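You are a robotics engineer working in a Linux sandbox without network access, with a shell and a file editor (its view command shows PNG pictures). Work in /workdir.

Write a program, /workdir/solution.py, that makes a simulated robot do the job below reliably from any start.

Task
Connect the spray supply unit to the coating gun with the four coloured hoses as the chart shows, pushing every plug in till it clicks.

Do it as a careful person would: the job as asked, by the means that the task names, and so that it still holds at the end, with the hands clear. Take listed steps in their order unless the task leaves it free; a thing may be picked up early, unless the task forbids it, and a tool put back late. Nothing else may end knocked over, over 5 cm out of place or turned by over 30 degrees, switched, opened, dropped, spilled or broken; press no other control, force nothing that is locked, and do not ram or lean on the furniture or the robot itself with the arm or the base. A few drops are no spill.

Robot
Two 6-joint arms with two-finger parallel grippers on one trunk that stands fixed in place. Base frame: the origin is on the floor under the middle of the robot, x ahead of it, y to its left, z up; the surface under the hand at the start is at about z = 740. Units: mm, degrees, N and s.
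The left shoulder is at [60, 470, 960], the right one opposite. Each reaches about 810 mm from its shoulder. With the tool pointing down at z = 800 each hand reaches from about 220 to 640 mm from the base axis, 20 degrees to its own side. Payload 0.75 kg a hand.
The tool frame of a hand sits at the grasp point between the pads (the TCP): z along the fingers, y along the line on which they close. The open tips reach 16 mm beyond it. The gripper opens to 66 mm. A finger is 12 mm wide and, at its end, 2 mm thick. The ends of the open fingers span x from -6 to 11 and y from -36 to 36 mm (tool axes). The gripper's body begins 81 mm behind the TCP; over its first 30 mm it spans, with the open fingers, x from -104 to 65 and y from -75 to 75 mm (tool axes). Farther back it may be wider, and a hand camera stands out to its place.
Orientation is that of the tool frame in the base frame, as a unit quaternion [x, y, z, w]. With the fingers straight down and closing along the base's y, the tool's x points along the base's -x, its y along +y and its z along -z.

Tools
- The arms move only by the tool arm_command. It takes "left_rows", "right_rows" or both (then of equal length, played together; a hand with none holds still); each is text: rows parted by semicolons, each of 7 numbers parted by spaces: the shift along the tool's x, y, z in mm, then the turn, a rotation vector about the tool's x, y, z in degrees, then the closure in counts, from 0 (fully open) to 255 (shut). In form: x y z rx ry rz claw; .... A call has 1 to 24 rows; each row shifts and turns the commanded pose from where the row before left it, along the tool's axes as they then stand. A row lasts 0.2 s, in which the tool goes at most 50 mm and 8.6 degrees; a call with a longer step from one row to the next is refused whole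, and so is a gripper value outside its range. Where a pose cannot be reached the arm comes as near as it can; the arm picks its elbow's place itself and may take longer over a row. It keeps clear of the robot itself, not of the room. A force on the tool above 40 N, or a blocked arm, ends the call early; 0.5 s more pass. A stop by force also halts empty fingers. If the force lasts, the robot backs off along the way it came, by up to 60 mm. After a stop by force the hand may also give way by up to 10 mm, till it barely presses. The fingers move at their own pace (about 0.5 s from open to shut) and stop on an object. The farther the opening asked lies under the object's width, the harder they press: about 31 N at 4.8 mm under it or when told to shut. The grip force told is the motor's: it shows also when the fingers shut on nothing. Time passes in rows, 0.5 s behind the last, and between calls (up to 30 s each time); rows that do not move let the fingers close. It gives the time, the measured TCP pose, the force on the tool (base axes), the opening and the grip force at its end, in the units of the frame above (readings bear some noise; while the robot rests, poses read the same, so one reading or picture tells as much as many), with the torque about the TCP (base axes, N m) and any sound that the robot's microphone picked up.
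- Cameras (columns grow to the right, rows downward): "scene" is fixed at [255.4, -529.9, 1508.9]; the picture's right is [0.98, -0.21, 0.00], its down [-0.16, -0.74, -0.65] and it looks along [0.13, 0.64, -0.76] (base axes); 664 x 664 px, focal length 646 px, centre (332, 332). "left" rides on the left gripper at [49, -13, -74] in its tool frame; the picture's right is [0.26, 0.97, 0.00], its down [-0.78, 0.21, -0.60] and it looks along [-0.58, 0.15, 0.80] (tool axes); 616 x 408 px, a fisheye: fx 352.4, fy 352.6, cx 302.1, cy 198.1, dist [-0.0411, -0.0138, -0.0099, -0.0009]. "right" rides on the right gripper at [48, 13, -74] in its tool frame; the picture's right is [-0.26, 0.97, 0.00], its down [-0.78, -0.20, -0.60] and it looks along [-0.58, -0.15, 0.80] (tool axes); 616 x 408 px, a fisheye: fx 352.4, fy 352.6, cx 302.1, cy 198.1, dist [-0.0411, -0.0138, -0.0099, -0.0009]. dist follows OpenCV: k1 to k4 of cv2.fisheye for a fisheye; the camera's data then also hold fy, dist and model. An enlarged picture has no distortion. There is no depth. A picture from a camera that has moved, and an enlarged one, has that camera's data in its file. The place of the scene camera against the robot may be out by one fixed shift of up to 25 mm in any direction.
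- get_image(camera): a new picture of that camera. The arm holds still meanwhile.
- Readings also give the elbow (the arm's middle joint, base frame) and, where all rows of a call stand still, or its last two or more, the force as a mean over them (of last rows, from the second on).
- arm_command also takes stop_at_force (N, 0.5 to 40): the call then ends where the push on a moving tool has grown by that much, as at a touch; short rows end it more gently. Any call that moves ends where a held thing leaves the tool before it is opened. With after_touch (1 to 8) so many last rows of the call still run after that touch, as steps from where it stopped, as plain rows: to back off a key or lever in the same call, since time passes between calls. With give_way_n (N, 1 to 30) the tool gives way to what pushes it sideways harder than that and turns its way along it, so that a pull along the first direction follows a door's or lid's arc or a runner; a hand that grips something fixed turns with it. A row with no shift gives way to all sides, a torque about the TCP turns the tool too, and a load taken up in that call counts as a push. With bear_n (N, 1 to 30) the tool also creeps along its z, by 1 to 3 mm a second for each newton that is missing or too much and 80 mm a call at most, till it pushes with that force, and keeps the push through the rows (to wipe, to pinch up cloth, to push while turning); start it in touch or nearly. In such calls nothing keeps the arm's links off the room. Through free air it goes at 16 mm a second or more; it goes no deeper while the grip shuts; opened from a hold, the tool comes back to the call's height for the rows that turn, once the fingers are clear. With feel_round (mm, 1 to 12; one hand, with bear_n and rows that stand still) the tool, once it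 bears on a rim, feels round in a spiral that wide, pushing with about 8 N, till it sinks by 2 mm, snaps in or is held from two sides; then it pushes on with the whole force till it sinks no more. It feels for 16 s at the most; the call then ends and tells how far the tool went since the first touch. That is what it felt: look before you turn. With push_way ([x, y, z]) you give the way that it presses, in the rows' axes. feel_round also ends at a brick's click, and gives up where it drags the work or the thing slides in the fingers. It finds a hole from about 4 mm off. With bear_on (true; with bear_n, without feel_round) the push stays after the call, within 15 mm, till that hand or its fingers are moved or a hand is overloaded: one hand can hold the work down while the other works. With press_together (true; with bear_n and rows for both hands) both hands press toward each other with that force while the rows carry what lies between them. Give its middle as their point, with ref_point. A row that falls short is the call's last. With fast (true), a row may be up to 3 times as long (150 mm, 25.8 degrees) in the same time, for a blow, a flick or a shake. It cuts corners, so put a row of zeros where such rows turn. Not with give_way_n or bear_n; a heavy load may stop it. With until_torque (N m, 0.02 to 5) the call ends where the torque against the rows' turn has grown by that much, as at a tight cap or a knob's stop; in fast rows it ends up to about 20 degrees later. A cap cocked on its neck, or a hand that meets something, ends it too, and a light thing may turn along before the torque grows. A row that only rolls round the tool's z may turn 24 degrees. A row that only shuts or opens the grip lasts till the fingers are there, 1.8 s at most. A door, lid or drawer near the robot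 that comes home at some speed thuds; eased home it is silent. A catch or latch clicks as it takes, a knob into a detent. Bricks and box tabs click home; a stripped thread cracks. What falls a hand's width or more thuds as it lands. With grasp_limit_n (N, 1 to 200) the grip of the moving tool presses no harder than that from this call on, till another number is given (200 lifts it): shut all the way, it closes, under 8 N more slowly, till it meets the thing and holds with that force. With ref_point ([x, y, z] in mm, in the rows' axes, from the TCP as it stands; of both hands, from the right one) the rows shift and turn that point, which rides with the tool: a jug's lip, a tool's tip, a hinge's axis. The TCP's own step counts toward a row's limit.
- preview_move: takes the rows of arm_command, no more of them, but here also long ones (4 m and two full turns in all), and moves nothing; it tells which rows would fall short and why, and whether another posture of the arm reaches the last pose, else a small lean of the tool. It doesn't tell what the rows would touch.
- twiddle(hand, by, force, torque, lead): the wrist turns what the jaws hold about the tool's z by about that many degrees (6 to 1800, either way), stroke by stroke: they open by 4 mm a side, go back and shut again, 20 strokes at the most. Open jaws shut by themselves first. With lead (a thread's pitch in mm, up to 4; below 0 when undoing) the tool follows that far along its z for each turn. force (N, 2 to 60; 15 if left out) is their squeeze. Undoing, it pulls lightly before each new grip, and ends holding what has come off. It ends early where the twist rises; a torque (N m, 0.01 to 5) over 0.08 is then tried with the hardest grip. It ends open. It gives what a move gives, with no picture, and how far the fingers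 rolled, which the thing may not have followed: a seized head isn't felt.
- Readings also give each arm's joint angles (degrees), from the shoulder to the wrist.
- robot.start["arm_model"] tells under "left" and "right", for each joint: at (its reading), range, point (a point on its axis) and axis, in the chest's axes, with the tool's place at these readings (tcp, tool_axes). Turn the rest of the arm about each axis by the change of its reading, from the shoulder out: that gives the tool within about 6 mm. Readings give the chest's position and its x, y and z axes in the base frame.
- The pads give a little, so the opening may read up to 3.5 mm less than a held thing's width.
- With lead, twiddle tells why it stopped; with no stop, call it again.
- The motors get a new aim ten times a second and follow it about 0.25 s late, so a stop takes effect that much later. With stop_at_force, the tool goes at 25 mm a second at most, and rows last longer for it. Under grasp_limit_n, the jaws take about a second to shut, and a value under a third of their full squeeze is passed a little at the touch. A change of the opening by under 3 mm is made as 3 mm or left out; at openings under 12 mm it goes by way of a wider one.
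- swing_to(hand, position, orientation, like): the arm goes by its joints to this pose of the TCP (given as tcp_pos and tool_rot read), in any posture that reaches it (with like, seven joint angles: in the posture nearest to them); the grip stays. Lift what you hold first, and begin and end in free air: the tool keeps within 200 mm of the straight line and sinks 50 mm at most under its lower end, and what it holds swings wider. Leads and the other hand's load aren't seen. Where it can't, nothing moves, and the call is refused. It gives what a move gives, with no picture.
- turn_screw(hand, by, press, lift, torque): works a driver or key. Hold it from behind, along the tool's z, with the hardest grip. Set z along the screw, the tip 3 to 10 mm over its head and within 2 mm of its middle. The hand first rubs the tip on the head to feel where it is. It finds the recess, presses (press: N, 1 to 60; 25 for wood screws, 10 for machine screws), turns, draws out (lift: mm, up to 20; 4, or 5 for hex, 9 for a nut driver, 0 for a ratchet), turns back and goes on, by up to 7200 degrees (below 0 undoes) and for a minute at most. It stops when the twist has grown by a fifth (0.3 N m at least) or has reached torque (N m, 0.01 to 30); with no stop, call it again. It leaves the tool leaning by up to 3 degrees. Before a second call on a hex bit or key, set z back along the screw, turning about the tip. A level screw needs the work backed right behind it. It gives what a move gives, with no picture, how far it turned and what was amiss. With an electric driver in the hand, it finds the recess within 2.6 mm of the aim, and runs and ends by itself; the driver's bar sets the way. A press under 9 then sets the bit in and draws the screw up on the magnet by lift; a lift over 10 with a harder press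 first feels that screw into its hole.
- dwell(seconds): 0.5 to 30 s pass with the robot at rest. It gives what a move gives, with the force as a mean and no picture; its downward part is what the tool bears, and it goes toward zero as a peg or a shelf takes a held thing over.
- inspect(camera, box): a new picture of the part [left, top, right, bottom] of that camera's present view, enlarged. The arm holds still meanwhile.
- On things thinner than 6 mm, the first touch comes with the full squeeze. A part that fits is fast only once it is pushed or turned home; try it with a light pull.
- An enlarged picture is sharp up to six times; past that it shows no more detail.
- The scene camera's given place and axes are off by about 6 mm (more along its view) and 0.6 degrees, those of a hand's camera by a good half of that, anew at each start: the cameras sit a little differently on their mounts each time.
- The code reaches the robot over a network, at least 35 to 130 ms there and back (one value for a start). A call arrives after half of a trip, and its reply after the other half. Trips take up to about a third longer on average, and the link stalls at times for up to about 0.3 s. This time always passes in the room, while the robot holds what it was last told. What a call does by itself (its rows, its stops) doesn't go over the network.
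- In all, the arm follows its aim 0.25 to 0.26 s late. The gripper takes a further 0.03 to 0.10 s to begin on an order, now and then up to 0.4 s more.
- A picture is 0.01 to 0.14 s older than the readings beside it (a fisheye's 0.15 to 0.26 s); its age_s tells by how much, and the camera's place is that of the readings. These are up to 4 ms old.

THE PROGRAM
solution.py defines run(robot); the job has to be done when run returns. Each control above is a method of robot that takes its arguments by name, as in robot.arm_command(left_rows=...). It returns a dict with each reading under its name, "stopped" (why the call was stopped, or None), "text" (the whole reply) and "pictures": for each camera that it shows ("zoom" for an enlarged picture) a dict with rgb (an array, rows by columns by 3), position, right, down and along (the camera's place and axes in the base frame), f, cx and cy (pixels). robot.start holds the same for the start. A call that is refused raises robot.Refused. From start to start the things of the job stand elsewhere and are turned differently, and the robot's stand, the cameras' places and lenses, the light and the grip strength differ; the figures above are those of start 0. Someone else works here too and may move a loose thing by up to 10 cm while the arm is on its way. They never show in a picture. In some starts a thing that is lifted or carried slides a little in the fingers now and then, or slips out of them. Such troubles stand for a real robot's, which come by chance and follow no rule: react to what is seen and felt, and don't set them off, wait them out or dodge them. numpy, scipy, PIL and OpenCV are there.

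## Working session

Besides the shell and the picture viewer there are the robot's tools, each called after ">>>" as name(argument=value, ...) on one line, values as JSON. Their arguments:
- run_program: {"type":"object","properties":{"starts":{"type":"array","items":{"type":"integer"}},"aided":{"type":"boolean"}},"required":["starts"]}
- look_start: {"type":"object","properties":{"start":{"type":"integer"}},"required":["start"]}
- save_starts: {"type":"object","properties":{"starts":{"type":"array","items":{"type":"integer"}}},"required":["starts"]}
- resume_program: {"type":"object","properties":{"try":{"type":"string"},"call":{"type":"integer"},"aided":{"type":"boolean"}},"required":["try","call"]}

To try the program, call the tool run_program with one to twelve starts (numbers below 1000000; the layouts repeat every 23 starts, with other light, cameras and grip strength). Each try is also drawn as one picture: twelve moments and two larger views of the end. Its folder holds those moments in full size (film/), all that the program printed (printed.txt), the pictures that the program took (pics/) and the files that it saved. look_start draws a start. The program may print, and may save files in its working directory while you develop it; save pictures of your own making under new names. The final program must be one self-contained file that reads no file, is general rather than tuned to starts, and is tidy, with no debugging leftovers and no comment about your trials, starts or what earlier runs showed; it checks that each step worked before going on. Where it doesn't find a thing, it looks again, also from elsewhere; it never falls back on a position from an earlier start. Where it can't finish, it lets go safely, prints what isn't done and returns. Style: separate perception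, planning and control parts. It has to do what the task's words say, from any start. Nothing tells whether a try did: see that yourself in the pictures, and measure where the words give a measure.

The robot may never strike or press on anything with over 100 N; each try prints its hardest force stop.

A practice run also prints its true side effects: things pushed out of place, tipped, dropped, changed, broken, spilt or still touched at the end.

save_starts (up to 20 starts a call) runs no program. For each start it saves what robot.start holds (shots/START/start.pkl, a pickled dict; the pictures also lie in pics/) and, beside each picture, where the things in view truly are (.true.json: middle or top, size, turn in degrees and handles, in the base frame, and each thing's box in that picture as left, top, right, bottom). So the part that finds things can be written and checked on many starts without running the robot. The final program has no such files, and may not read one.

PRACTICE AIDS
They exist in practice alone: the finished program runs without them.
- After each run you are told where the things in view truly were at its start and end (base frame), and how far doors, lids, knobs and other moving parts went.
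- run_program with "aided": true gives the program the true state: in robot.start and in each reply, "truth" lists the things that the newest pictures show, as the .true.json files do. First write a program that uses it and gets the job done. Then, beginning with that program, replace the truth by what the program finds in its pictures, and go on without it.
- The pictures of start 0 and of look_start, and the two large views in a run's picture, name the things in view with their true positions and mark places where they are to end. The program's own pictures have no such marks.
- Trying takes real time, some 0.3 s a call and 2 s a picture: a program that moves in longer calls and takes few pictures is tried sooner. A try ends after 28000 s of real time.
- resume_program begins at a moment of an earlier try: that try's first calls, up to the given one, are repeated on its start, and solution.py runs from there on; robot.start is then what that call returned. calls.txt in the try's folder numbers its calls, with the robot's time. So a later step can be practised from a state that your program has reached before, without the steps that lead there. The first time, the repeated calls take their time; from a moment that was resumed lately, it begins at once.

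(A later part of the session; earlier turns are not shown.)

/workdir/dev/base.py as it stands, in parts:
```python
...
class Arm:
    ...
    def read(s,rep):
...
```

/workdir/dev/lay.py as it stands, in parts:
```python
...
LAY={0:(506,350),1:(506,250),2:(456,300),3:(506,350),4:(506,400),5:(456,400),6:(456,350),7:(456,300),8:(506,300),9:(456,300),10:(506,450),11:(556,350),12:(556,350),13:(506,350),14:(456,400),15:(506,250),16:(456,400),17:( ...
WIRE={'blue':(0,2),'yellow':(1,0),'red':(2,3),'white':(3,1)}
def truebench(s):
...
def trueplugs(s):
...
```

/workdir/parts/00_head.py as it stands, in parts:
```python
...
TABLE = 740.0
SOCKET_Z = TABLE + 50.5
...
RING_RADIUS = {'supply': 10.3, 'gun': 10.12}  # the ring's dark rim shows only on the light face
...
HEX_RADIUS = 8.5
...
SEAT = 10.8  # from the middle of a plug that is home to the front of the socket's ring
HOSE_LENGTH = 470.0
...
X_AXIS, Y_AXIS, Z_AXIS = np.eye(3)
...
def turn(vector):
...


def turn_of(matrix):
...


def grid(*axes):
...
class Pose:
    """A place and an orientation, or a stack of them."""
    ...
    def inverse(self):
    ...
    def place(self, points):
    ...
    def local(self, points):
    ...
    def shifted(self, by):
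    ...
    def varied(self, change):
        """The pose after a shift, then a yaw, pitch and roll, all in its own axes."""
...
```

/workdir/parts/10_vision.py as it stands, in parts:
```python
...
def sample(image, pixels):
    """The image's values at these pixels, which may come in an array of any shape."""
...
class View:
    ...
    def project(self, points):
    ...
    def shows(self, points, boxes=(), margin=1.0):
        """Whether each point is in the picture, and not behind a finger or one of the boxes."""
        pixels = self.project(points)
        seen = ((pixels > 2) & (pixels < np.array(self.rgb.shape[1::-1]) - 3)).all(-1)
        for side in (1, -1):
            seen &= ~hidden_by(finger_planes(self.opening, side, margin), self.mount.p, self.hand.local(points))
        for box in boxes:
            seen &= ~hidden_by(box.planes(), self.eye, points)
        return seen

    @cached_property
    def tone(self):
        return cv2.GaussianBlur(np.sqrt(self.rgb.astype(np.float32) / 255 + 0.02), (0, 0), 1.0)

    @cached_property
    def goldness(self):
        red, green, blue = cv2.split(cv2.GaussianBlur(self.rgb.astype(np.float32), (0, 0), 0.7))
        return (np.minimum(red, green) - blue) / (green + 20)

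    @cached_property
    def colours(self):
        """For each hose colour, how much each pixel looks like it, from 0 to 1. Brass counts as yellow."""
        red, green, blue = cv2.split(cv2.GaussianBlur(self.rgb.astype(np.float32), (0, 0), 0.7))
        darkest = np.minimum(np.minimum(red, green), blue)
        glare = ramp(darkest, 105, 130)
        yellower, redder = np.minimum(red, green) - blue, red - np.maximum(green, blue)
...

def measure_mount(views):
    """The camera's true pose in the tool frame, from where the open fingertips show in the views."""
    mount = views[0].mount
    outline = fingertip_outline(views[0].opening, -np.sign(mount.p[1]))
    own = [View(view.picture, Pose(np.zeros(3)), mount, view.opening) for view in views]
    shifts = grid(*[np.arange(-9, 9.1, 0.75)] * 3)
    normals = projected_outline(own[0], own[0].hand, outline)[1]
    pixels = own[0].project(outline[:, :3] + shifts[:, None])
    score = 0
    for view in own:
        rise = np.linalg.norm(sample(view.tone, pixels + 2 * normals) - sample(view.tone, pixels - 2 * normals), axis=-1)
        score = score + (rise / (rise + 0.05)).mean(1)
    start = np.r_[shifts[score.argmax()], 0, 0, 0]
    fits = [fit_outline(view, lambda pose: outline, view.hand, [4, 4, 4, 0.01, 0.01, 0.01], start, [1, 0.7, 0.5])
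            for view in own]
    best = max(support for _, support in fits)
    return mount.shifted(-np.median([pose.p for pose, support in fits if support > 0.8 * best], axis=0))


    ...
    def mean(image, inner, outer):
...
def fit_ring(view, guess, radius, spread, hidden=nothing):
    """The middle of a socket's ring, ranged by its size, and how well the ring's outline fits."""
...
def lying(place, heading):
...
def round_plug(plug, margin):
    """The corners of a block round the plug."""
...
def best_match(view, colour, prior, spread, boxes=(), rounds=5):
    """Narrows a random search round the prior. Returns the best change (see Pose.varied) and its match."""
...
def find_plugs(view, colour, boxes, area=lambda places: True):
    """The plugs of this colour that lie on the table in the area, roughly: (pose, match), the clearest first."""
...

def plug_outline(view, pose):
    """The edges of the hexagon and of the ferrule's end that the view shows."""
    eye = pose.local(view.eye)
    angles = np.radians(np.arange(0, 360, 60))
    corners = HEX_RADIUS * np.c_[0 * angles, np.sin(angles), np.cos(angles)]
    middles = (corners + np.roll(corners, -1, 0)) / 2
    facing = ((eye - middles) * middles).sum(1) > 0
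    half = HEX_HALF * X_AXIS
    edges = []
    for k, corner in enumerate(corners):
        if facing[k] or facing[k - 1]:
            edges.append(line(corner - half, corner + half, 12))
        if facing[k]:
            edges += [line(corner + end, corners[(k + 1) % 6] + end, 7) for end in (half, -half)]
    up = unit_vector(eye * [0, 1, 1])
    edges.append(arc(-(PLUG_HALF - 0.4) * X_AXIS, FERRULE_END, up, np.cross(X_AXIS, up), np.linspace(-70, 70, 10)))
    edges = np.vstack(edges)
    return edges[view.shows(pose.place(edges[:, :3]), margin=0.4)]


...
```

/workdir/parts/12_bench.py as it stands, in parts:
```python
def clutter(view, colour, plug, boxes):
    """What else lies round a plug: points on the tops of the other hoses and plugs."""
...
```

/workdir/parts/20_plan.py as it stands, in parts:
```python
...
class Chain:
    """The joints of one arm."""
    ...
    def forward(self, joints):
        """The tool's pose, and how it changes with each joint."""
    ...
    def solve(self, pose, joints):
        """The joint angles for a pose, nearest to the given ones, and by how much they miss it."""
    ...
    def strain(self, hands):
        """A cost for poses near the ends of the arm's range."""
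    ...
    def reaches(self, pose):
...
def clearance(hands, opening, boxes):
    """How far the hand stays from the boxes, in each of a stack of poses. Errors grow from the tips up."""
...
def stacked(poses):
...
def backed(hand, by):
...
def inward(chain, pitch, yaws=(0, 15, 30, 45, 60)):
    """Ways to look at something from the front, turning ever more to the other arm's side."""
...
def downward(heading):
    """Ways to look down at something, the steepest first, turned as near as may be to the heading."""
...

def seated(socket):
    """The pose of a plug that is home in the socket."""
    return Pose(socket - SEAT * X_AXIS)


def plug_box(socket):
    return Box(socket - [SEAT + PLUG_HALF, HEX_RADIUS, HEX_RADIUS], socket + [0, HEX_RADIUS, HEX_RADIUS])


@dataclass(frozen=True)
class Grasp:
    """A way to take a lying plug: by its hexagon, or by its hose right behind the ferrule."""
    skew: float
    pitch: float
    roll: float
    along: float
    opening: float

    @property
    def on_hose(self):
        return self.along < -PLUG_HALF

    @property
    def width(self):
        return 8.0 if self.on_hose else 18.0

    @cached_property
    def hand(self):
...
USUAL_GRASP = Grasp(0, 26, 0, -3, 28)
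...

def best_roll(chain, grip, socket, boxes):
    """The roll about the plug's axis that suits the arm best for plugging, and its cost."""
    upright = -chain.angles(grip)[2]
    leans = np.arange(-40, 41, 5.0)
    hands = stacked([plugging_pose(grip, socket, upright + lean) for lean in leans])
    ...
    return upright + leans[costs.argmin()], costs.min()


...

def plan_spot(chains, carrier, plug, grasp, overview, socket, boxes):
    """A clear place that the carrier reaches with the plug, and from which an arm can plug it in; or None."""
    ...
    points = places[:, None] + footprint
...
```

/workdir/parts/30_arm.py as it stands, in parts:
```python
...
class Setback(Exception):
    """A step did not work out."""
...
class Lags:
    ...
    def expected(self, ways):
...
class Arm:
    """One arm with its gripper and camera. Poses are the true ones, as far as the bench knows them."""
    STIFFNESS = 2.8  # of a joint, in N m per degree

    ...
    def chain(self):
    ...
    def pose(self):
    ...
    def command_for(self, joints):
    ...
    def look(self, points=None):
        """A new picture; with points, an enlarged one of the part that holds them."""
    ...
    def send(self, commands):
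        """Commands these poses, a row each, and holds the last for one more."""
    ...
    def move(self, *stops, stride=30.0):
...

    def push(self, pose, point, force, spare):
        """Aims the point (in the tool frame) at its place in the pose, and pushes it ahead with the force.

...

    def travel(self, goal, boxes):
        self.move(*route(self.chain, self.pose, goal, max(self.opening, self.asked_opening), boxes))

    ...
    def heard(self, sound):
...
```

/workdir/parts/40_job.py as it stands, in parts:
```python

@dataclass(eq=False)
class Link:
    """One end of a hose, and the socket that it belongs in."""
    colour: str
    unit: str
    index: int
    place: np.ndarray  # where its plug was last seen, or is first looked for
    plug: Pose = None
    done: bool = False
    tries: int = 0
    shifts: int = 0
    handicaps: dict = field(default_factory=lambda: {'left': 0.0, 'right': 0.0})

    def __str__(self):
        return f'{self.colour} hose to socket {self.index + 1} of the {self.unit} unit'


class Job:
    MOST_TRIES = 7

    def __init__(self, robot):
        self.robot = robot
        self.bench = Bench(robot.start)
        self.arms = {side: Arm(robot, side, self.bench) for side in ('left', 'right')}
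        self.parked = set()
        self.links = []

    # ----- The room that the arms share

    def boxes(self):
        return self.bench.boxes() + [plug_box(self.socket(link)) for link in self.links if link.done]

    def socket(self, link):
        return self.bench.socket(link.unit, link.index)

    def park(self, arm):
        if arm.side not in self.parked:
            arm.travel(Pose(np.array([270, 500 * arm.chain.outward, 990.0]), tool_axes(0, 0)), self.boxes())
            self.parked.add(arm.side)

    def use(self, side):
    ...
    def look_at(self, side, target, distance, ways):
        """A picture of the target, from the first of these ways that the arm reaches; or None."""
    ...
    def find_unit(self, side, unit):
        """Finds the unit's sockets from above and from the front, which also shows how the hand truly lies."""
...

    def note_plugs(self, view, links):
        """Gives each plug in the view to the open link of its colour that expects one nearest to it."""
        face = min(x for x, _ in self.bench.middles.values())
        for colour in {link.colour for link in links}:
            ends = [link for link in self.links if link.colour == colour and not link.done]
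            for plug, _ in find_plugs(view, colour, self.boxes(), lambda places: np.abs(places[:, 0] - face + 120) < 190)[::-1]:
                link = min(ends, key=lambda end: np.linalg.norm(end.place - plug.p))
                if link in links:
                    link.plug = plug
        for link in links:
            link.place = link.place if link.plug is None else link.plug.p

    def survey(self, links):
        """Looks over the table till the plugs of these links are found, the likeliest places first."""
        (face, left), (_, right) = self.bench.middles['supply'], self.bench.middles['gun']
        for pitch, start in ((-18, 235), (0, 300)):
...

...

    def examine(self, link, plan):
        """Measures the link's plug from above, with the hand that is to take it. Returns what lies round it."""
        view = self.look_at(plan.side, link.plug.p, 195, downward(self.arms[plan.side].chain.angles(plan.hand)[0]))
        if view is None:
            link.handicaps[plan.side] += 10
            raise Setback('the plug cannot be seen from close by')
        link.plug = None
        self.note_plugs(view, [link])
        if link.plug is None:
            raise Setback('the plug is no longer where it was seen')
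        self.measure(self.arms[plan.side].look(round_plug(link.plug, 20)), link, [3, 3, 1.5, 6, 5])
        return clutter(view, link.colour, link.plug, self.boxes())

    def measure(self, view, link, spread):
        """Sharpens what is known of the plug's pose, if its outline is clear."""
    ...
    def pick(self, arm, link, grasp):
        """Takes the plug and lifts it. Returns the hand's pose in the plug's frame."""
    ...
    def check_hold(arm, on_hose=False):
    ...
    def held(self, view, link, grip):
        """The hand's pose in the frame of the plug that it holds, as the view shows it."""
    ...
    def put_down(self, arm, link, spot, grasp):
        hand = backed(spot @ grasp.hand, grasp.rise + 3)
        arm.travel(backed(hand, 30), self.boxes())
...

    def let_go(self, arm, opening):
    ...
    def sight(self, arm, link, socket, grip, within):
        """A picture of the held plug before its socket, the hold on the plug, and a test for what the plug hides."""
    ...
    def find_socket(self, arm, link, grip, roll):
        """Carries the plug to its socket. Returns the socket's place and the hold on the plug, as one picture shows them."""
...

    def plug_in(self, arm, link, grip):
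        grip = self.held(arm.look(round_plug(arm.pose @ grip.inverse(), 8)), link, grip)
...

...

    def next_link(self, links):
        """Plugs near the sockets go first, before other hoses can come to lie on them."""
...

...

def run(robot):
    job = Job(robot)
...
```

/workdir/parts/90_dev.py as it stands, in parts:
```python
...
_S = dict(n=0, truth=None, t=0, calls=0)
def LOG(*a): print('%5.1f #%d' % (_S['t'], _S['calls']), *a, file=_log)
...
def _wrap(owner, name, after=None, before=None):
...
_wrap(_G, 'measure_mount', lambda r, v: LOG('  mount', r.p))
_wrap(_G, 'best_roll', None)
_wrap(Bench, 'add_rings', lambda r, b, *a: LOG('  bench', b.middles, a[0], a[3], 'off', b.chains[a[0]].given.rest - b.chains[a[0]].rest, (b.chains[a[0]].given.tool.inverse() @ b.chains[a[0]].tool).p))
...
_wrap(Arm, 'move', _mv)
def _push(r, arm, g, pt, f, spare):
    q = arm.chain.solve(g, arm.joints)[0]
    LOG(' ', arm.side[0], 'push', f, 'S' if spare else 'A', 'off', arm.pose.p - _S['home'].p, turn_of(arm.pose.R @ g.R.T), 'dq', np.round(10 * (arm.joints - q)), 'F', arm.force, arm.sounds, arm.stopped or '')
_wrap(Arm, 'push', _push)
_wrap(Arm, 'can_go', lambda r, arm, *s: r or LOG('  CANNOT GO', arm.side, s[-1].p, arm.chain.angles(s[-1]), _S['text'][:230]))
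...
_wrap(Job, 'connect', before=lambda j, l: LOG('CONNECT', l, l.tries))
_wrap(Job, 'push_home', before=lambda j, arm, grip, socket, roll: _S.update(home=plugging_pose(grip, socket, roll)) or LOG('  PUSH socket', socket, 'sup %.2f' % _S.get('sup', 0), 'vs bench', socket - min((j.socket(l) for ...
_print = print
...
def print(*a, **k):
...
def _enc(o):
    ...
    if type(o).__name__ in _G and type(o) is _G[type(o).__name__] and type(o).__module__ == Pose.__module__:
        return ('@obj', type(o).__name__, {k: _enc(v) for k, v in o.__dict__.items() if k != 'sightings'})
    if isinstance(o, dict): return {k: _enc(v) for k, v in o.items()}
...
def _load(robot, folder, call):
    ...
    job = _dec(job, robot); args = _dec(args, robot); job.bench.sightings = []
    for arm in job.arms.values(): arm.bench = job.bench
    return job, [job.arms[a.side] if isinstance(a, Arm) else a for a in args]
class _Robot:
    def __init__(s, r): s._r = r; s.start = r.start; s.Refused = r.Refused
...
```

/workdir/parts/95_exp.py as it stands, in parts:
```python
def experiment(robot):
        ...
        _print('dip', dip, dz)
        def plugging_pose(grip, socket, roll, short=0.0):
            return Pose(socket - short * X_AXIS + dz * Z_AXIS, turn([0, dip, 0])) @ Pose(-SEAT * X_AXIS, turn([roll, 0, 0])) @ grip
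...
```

```bash
cd /workdir; rm parts/95_exp.py; cp -r parts tmp/parts_023; python3 - <<'E'
import re
def sub(p, a, b, cnt=1):
    s=open(p).read(); assert s.count(a)>=1, (p,a); open(p,'w').write(s.replace(a,b) if cnt==0 else s.replace(a,b,cnt))
def between(p, a, b, new):
    s=open(p).read(); i=s.index(a); j=s.index(b,i) if b else len(s); open(p,'w').write(s[:i]+new+s[j:])

# ---- vision: a plug in its socket
sub('parts/10_vision.py','def plug_outline(view, pose):','''def seated(socket):
    """The pose of a plug that is home in the socket."""
    return Pose(socket - SEAT * X_AXIS)


def find_in_socket(view, colour, socket, boxes):
    """Like find_plugs, for a plug that sticks in the socket, home or not."""
    prior = seated(socket - 3 * X_AXIS)
    change, match = best_match(view, colour, prior, [4, 3, 2, 4, 5, 0.1], boxes)
    return [(prior.varied(change), match)] if match > 0.55 and np.abs(change[:3]).max() < 11 else []


def plug_outline(view, pose):''')

P='parts/20_plan.py'
between(P,'def seated(socket):','def plug_box','')
sub(P,'''    @property
    def rise(self):''','''    @cached_property
    def upright(self):
        """The hand's pose in the plug's frame once the plug lies square in the fingers, and they stand level."""
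        hand = replace(self, skew=180 * (self.skew == 180)).hand
        return Pose(np.zeros(3), turn([-np.degrees(np.arctan(hand.R[2, 1] / hand.R[1, 1])), 0, 0])) @ hand

    @property
    def rise(self):''')
between(P,'def plugging_pose','def best_roll','''def plugging_pose(grip, socket, roll, short=0.0, lean=(0, 0)):
    """The hand's pose that holds the plug in the socket, or so much short of it; grip is the hand in the plug's frame.

    A plug jams when it is a few degrees askew. Its tip is raised a little, since the push will lower it;
    lean raises it further and turns it to the left.
    """
    axes = turn([0, -2 - lean[0], lean[1]])
    return Pose(socket - short * X_AXIS, axes) @ Pose(-SEAT * X_AXIS, turn([roll, 0, 0])) @ grip


''')
between(P,'def plan_spot',None,'''@dataclass(eq=False)
class Link:
    """One end of a hose, and the socket that it belongs in."""
    colour: str
    unit: str
    index: int
    socket: np.ndarray
    place: np.ndarray  # where its plug was last seen, or is first looked for
    other: 'Link' = None
    plug: Pose = None
    done: bool = False
    tries: int = 0
    shifts: int = 0
    handicaps: dict = field(default_factory=lambda: {'left': 0.0, 'right': 0.0})

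    def __str__(self):
        return f'{self.colour} hose to socket {self.index + 1} of the {self.unit} unit'

    @property
    def outward(self):
        """The way along y that leads away from the other unit."""
        return 1 if self.unit == 'supply' else -1

    @property
    def in_socket(self):
        return self.plug is not None and self.plug.p[2] > SOCKET_Z - 15

    def covers(self, place):
        """Whether the hose, once plugged in, hangs over the place."""
        angles = np.radians(np.arange(0, 91, 10))
        bow = self.socket[:2] - np.c_[36 + 165 * np.sin(angles), self.outward * 130 * (1 - np.cos(angles))]
        return np.linalg.norm(bow - place[:2], axis=1).min() < 45


def lateness(link, links):
    """The link with the least lateness goes next.

    Hoses near the table's edge go first and are finished at once, before others can sweep them off it.
    No hose should come to hang over a plug that is still to be taken.
    """
    buried = sum(link.covers(each.place) for each in links if each is not link and not each.done)
    cost = link.place[0] + 250 * buried + 150 * max(link.tries - link.shifts - 1, 0)
    if link.other.done:
        return cost - 150
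    dragged = np.array([link.other.place[0], link.socket[1] - link.outward * (HOSE_LENGTH - 65)])
    return cost + 0.4 * abs(dragged[1] - link.other.place[1]) + 250 * any(each.covers(dragged) for each in links if each.done)


def plan_spot(chains, carrier, link, grasp, view, boxes):
    """A clear place that the carrier reaches with the link's plug, and from which an arm can plug it in; or None.

    The place lies well away from the table's edge, and where the hose is drawn out rather than pushed into a bow.
    """
    plug, socket = link.plug, link.socket
    heading = link.outward * np.clip((link.outward * plug.heading + 90) % 360 - 90, 55, 90)
    places = grid(socket[0] - np.arange(70, 170, 15), plug.p[1] + np.arange(-200, 201, 20), [TABLE + HEX_RADIUS])
    points = places[:, None] + grid(np.arange(-30, 31, 4), np.arange(-24, 25, 4), [-3]) @ turn([0, 0, heading]).T
    covered = np.max([sample(image, view.project(points)) for image in view.colours.values()], axis=0)
    beyond = link.outward * (places[:, 1] - socket[1])
    costs = (60 * np.where(view.shows(points), covered, 0.12).mean(1) + 0.015 * np.linalg.norm(places - plug.p, axis=1)
             + 0.1 * np.clip(beyond - max(abs(plug.p[1] - socket[1]), 100), 0, None) + 0.03 * np.clip(60 - beyond, 0, None)
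             + link.other.done * 0.3 * np.clip(np.linalg.norm(places - link.other.socket, axis=1) - 440, 0, None))
    spots = [lying(place, heading) for place in places]
    hands, next_hands = (stacked([spot @ hand for spot in spots]) for hand in (grasp.upright, USUAL_GRASP.hand))
    costs += carrier.strain(hands) + 100 * (clearance(hands, grasp.opening, boxes) < 10)
    pluggers = [chain for chain in chains if best_roll(chain, USUAL_GRASP.hand, socket, [])[1] < 50]
    costs += np.min([chain.strain(next_hands) for chain in pluggers or chains], axis=0).clip(0, 20)
    costs += 0.3 * np.clip(15 - clearance(next_hands, USUAL_GRASP.opening, boxes), 0, None)
    for k in np.argsort(costs)[:80]:
        hand = spots[k] @ grasp.upright
        if costs[k] < 100 and carrier.reaches(hand) and carrier.reaches(backed(hand, 70)):
            return spots[k]
    return None
''')

A='parts/30_arm.py'
sub(A,"    STIFFNESS = 2.8  # of a joint, in N m per degree","    STIFFNESS = np.array([2.8, 2.8, 2.8, 1.5, 2.4, 2.8])  # of the joints, in N m per degree")
between(A,'    def push(self','    def travel','''    def push(self, pose, point, force):
        """Aims at the pose, pushes the point (in the tool frame) ahead with the force for a moment, and eases off."""
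        joints = self.chain.solve(pose, self.joints)[0]
        slopes = self.chain.forward(joints)[1]
        ways = np.clip(3000 * np.linalg.pinv(slopes)[:, 0], -1, 1) * np.sign(force)
        levers = slopes[0] + np.cross(slopes[3:].T, pose.R @ point)[:, 0] / Chain.HAND_LENGTH
        pressing = self.command_for(joints + self.lags.expected(ways) + levers / 1000 * force / self.STIFFNESS)
        self.send([pressing] * 4 + [self.command_for(joints + self.lags.expected(0))])

''')

J='parts/40_job.py'
between(J,'@dataclass(eq=False)\nclass Link','class Job:','')
sub(J,"    MOST_TRIES = 7\n","""    MOST_TRIES = 7
    PUSHES = ((17, (0, 0)), (20, (0, 0)), (20, (2, 0)), (20, (0, 2)), (20, (0, -2)), (20, (-2, 0)), (24, (0, 0)))  # N, lean
""")
between(J,'    def boxes(self):','    def park','''    def boxes(self):
        return self.bench.boxes() + [plug_box(link.socket) for link in self.links if link.done]

''')
between(J,'    def note_plugs','    def survey','''    def note_plugs(self, view, links):
        """Gives each plug in the view to the open link of its colour that expects one nearest to it."""
        face = min(x for x, _ in self.bench.middles.values())
        for colour in {link.colour for link in links}:
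            ends = [link for link in self.links if link.colour == colour and not link.done]
            found = find_plugs(view, colour, self.boxes(), lambda places: np.abs(places[:, 0] - face + 120) < 190)
            found += [each for end in ends if end.tries for each in find_in_socket(view, colour, end.socket, self.boxes())]
            for plug, _ in sorted(found, key=lambda each: each[1]):
                link = min(ends, key=lambda end: np.linalg.norm(end.place - plug.p))
                if link in links:
                    link.plug = plug
        for link in links:
            link.place = link.place if link.plug is None else link.plug.p

''')
s=open(J).read().replace('self.socket(link)','link.socket'); open(J,'w').write(s)
between(J,'    def examine','    def measure','''    def examine(self, link, plan):
        """Measures the link's plug from above, with the hand that is to take it. Returns the picture."""
        view = self.look_at(plan.side, link.plug.p, 195, downward(self.arms[plan.side].chain.angles(plan.hand)[0]))
        if view is None:
            link.handicaps[plan.side] += 10
            raise Setback('the plug cannot be seen from close by')
        link.plug = None
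        self.note_plugs(view, [link])
        if link.plug is None:
            raise Setback('the plug is no longer where it was seen')
        self.measure(self.arms[plan.side].look(round_plug(link.plug, 20)), link, [3, 3, 1.5, 6, 5])
        return view

''')
sub(J,'''        link.plug = None
        arm.grip(0)
        self.check_hold(arm, grasp.on_hose)
        arm.move(backed(arm.pose, 55))
''','''        stuck, link.plug = link.in_socket, None
        arm.grip(0)
        self.check_hold(arm, grasp.on_hose)
        if stuck:
            self.pull_out(arm, grip)
        else:
            arm.move(backed(arm.pose, 55))
''')
sub(J,"hand = backed(spot @ grasp.hand, grasp.rise + 3)","hand = backed(spot @ grasp.upright, 4)")
between(J,'    def plug_in','    def next_link','''    def choose_roll(self, arm, link, grip):
        roll, cost = best_roll(arm.chain, grip, link.socket, self.boxes())
        if cost > 26:
            raise Setback('the plug lies badly in the fingers')
        return roll

    def plug_in(self, arm, link, grip):
        grip = self.held(arm.look(round_plug(arm.pose @ grip.inverse(), 8)), link, grip)
        roll = self.choose_roll(arm, link, grip)
        socket, grip = self.find_socket(arm, link, grip, roll)
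        for _ in range(3):
            arm.move(plugging_pose(grip, socket, roll, 28), stride=10.0)
            view, grip, hidden = self.sight(arm, link, socket, grip, 6)
            self.choose_roll(arm, link, grip)
            ring, support = max((fit_ring(view, socket + shift, RING_RADIUS[link.unit], [3, 6, 6], hidden)
                                 for shift in grid([0], [0, -2, 2], [0, -2, 2])), key=lambda fit: fit[1])
            socket = ring if support > 0.35 else socket
            if self.push_home(arm, grip, socket, roll):
                link.done, link.place, link.other.plug = True, link.socket, None
                return self.let_go(arm, 26)
            self.check_hold(arm)
            self.pull_out(arm, grip)
        raise Setback('the plug did not click in')

    def push_home(self, arm, grip, socket, roll):
        """Sets the plug's tip into the socket and pushes, wiggling it if need be. Returns whether it clicked."""
        plug = grip.local(np.zeros(3))

        def short():
            return socket[0] - SEAT - arm.pose.place(plug)[0]

        arm.move(plugging_pose(grip, socket, roll, 15), stride=5.0)
        arm.move(plugging_pose(grip, socket, roll, 6.5), stride=3.0)
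        arm.sounds.clear()
        if short() > 10:
            arm.push(plugging_pose(grip, socket, roll, 5), plug, 6)
        for force, lean in self.PUSHES:
            if arm.heard('snap') or not -1 < short() < 10:
                break
            arm.push(plugging_pose(grip, socket, roll, 2, lean), plug, force)
        return arm.heard('snap')

    @staticmethod
    def pull_out(arm, grip):
        """Draws the held plug straight out of the socket."""
        out = arm.pose.shifted(-20 * X_AXIS)
        for force in (2, 10, 18, 26):
            arm.push(out, grip.local(np.zeros(3)), -force)
            if arm.pose.p[0] < out.p[0] + 10:
                return
        raise Setback('the plug sticks in the socket')

    # ----- The whole job

    def prepare(self, link):
        """Finds the link's plug, and settles on a plan with the hand that has looked at it last. Returns both."""
        if link.plug is None:
            self.survey([link])
        if link.plug is None:
            raise Setback('the plug was not found')
        plan = self.plan(link, np.zeros((0, 3)))
        for _ in range(3):
            side, view = plan.side, self.examine(link, plan)
            plan = self.plan(link, clutter(view, link.colour, link.plug, self.boxes()))
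            if plan.side == side:
                return plan, view
        raise Setback('neither hand can take the plug')

    def connect(self, link):
        plan, view = self.prepare(link)
        arm = self.arms[plan.side]
        if not plan.plugs_in:
            link.shifts += 1
            table = np.array([link.socket[0] - 110, link.place[1], TABLE])
            view = self.look_at(plan.side, table, 330, inward(arm.chain, -18)) or view
        spot = plan_spot(self.bench.chains.values(), arm.chain, link, plan.grasp, view, self.boxes())
        if spot is None and not plan.plugs_in:
            link.handicaps[plan.side] += 3
            raise Setback('there is no better place for the plug')
        spot = spot or lying([*link.place[:2], TABLE + HEX_RADIUS], link.plug.heading)
        try:
            grip = self.pick(arm, link, plan.grasp)
            if plan.plugs_in:
                self.plug_in(arm, link, grip)
            else:
                self.put_down(arm, link, spot, plan.grasp)
                link.plug = spot
        except Setback:
            self.recover(arm, link, spot, plan.grasp)
            raise

    def recover(self, arm, link, spot, grasp):
        """Lays down what the hand holds, and takes the hand up."""
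        if arm.asked_opening == 0 and arm.opening > 2 and arm.pose.p[2] > TABLE + 35:
            with suppress(Setback):
                arm.move(arm.pose.shifted(-np.clip(arm.pose.p[0] - link.socket[0] + 50, 0, 40) * X_AXIS))
                return self.put_down(arm, link, spot, grasp)
        if not link.done:
            link.place = np.array([*arm.pose.p[:2], TABLE])
        self.let_go(arm, grasp.opening)

''')
between(J,'    def next_link','def run(robot)','''    def lay_out(self, wiring):
        """Makes the links for a wiring, which gives for each colour the index of its socket on each unit."""
        for colour, indices in wiring.items():
            ends = [Link(colour, unit, index, self.bench.socket(unit, index), self.bench.socket(unit, 1.5) + [-110, aside, -50])
                    for unit, index, aside in zip(('supply', 'gun'), indices, (105, -150))]
            ends[0].other, ends[1].other = ends[::-1]
            self.links += ends

    def connect_all(self):
        while links := [link for link in self.links if not link.done and link.tries < self.MOST_TRIES]:
            link = min(links, key=lambda each: lateness(each, self.links))
            link.tries += 1
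            try:
                self.connect(link)
            except Setback as setback:
                print(f'{link}: {setback}')

    def work(self):
        self.find_unit('left', 'supply')
        self.find_unit('right', 'gun')
        self.lay_out({'blue': (0, 2), 'yellow': (1, 0), 'red': (2, 3), 'white': (3, 1)})
        for unit in ('gun', 'supply'):
            self.survey([link for link in self.links if link.unit == unit])
        self.connect_all()


''')
D='parts/90_dev.py'
between(D,'def _push(r','_wrap(Arm, \'push\'','''def _push(r, arm, g, pt, f):
    q = arm.chain.solve(g, arm.joints)[0]; h = _S.get('home') or g
    LOG(' ', arm.side[0], 'push', f, 'off', arm.pose.p - h.p, turn_of(arm.pose.R @ h.R.T), 'dq', np.round(10 * (arm.joints - q)), 'F', arm.force, arm.sounds, arm.stopped or '')
''')
sub(D,"min((j.socket(l) for l in j.links)","min((l.socket for l in j.links)")
sub(D,"for k, v in o.__dict__.items() if k != 'sightings'","for k, v in o.__dict__.items() if k not in ('sightings', 'other')")
sub(D,"    for arm in job.arms.values(): arm.bench = job.bench\n    return job, [job.arms[a.side] if isinstance(a, Arm) else a for a in args]",
"""    for arm in job.arms.values(): arm.bench = job.bench
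    for a, b in zip(job.links[::2], job.links[1::2]): a.other, b.other = b, a
    return job, [job.arms[a.side] if isinstance(a, Arm) else next(l for l in job.links if str(l) == str(a)) if isinstance(a, Link) else a for a in args]""")
sub(D,"_wrap(_G, 'best_roll', None)","_wrap(_G, 'find_in_socket', _plugs); _wrap(_G, 'plan_spot', lambda r, *a: LOG('  spot', r and (r.p, r.heading)))")
E
dev/mk.sh; cd dev; python3 - <<'E'
from lay import *
# the order on the true layouts
for s in range(23):
    b=truebench(s); X,Y=LAY[s]; links=[]; tp=trueplugs(s)
    for c,ix in WIRE.items():
        ends=[]
        for u,i in zip(('supply','gun'),ix):
            p=[q.p for k,q in tp if k==c and (q.p[1]>Y-250)==(u=='supply')]
            ends.append(Link(c,u,i,b.socket(u,i),p[0] if p else b.socket(u,1.5)+[-110,105 if u=='supply' else -150,-50]))
        ends[0].other,ends[1].other=ends[::-1]; links+=ends
    out=[]
    while (o:=[l for l in links if not l.done]):
        l=min(o,key=lambda e:lateness(e,links)); cov=any(e.done and e.covers(l.place) for e in links)
        out.append('%s%s(%d,%d)%s'%(l.colour[0],l.unit[0],l.place[0]-X,l.place[1]-Y,'!' if cov else '')); l.done=True; l.place=l.socket
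        if not l.other.done: l.other.place=np.array([l.other.place[0],l.socket[1]-l.outward*405,748])
    print(s,' '.join(out))
E
```

```text
1655 solution.py
0 yg(-210,-519) ys(-204,124) ws(-137,65) wg(-38,-578) rg(-98,-514) rs(-62,-14) bg(-67,-590) bs(-27,32)
1 yg(-205,-456) ws(-163,-2) wg(-143,-578) ys(-212,124) rg(-25,-501) bg(-35,-605) rs(-48,-14) bs(-73,32)
2 wg(-174,-419) ws(-161,78) yg(-210,-548) ys(-195,124) rs(-81,-112)! rg(26,-532) bg(-43,-513) bs(-52,32)
3 ws(-172,-22) wg(-145,-578) bg(-162,-606) ys(-214,-93) bs(-121,32) yg(-81,-486) rs(-99,3) rg(6,-532)
4 yg(-210,-511) ys(-200,124) wg(-74,-419) ws(-24,78) rg(-115,-598) rs(-93,-14) bg(-13,-514) bs(-59,32)
5 yg(-220,-523) bg(-167,-587) ys(-212,124) rg(-118,-421) rs(-10,-14) ws(-57,-1) bs(-101,32) wg(-30,-578)
6 yg(-227,-514) wg(-181,-449) ws(-191,78) ys(-229,124) rs(-83,79) rg(-72,-532) bg(-25,-565) bs(-63,32)
7 yg(-198,-512) ws(-165,1) wg(-140,-578) ys(-222,124) bs(-120,-55)! bg(-2,-440) rs(-26,59) rg(-38,-532)
8 yg(-209,-435) ys(-209,124) ws(-177,-7) wg(-60,-578) bg(-185,-602) bs(-193,32) rs(-32,-15)! rg(-3,-532)
9 ys(-220,-44) yg(-208,-486) wg(-179,-461) ws(-148,78) rs(-69,38) bs(-54,109) bg(-14,-440) rg(-90,-532)
10 wg(-165,-439) ws(-218,78) rs(-36,-48) ys(-219,-110) yg(-185,-486) bs(-151,98) bg(-22,-440) rg(-129,-532)
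11 ys(-225,-24) yg(-202,-486) wg(-156,-457) ws(-91,78) rg(-85,-412) rs(-31,-14) bg(-32,-556) bs(-9,32)
12 ys(-205,-4) yg(-217,-486) ws(-152,-13) wg(-147,-578) rs(-128,12) bg(-122,-411) bs(-66,32) rg(-14,-532)
13 yg(-224,-476) wg(-172,-397) ws(-51,78) ys(-217,124) rs(-113,-21) rg(-22,-532) bg(-102,-564) bs(-46,32)
14 ws(-177,-18) wg(-147,-578) rg(-90,-482) rs(-58,-14) yg(-154,-614) ys(-201,124) bg(-82,-560) bs(-53,32)
15 ws(-159,-27) wg(-101,-578) yg(-158,-558) ys(-215,124) rg(-82,-413) rs(7,-14) bs(-52,-78)! bg(6,-440)
16 yg(-219,-469) wg(-158,-430) ws(-90,78) ys(-202,124) rg(-89,-441) rs(-5,-14) bg(-46,-580) bs(-62,32)
17 ws(-222,79) wg(-114,-578) yg(-164,-537) bg(-118,-595) rs(-102,-67) ys(-151,124) rg(-71,-532) bs(-32,32)
18 yg(-222,-486) wg(-160,-448) ws(-170,78) ys(-208,124) bs(-139,-88)! bg(-76,-440) rs(-76,33) rg(-45,-532)
19 yg(-200,-428) wg(-159,-447) ws(-58,78) ys(-220,124) bg(-85,-420) bs(-120,32) rs(-21,-71)! rg(-4,-532)
20 ys(-194,-31) yg(-167,-486) wg(-131,-440) ws(-101,78) rs(-65,-7) bs(-49,54) bg(-33,-440) rg(-83,-532)
21 ys(-209,-77) yg(-157,-486) bg(-133,-422) rg(-76,-542) rs(-55,-14) bs(-4,32) ws(-99,33) wg(-51,-578)
22 yg(-223,-465) wg(-163,-402) ws(-112,78) rg(-85,-590) rs(-29,-14) ys(-208,124) bg(-6,-566) bs(-64,32)
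```

```bash
cd /workdir && ls . parts dev runs | head -150 && wc -l parts/*.py
```

```text
.:
__pycache__
dev
parts
pics
runs
shots
solution.py
start0
tmp

dev:
base.py
calib.py
cam.py
ends.py
exp1.py
exp2.py
exp3.py
exp4.py
exp5.py
expc.py
face.py
fing.py
fing2.py
h.py
handcal.py
kin.py
lags.py
lay.py
lg.sh
mk.sh
mont.py
obsv.py
plugm.py
pushes.py
scan.py
scan2.py
scenecal.py
sil.py
stiff.py
stiff2.py
t1.py
t2.py
t3.py
t4.py
t5.py
t6.py
t7.py
t8.py
t9.py
track.py

parts:
00_head.py
10_vision.py
12_bench.py
20_plan.py
30_arm.py
40_job.py
90_dev.py
92_chartdata.py

runs:
002_start1
004_start0
005_start0
006_start0
006_start23
007_start0
008_start0
009_start0
010_start0
011_start0
012_start0
013_start22
014_start16
014_start22
015_start1
015_start10
015_start13
015_start14
015_start16
015_start18
015_start2
015_start20
015_start21
015_start5
015_start6
015_start7
016_start2
017_start2
018_start16
019_start16
020_start2
021_start2
022_start0
022_start10
022_start11
022_start13
022_start14
022_start18
022_start2
022_start20
022_start21
022_start3
022_start6
022_start7
023_start0
023_start11
023_start12
023_start13
023_start17
023_start19
023_start22
023_start3
023_start4
023_start7
023_start8
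023_start9
024_start17
025_start17
026_start17
  108 parts/00_head.py
  378 parts/10_vision.py
  105 parts/12_bench.py
  373 parts/20_plan.py
  175 parts/30_arm.py
  357 parts/40_job.py
  148 parts/90_dev.py
   11 parts/92_chartdata.py
 1655 total
```

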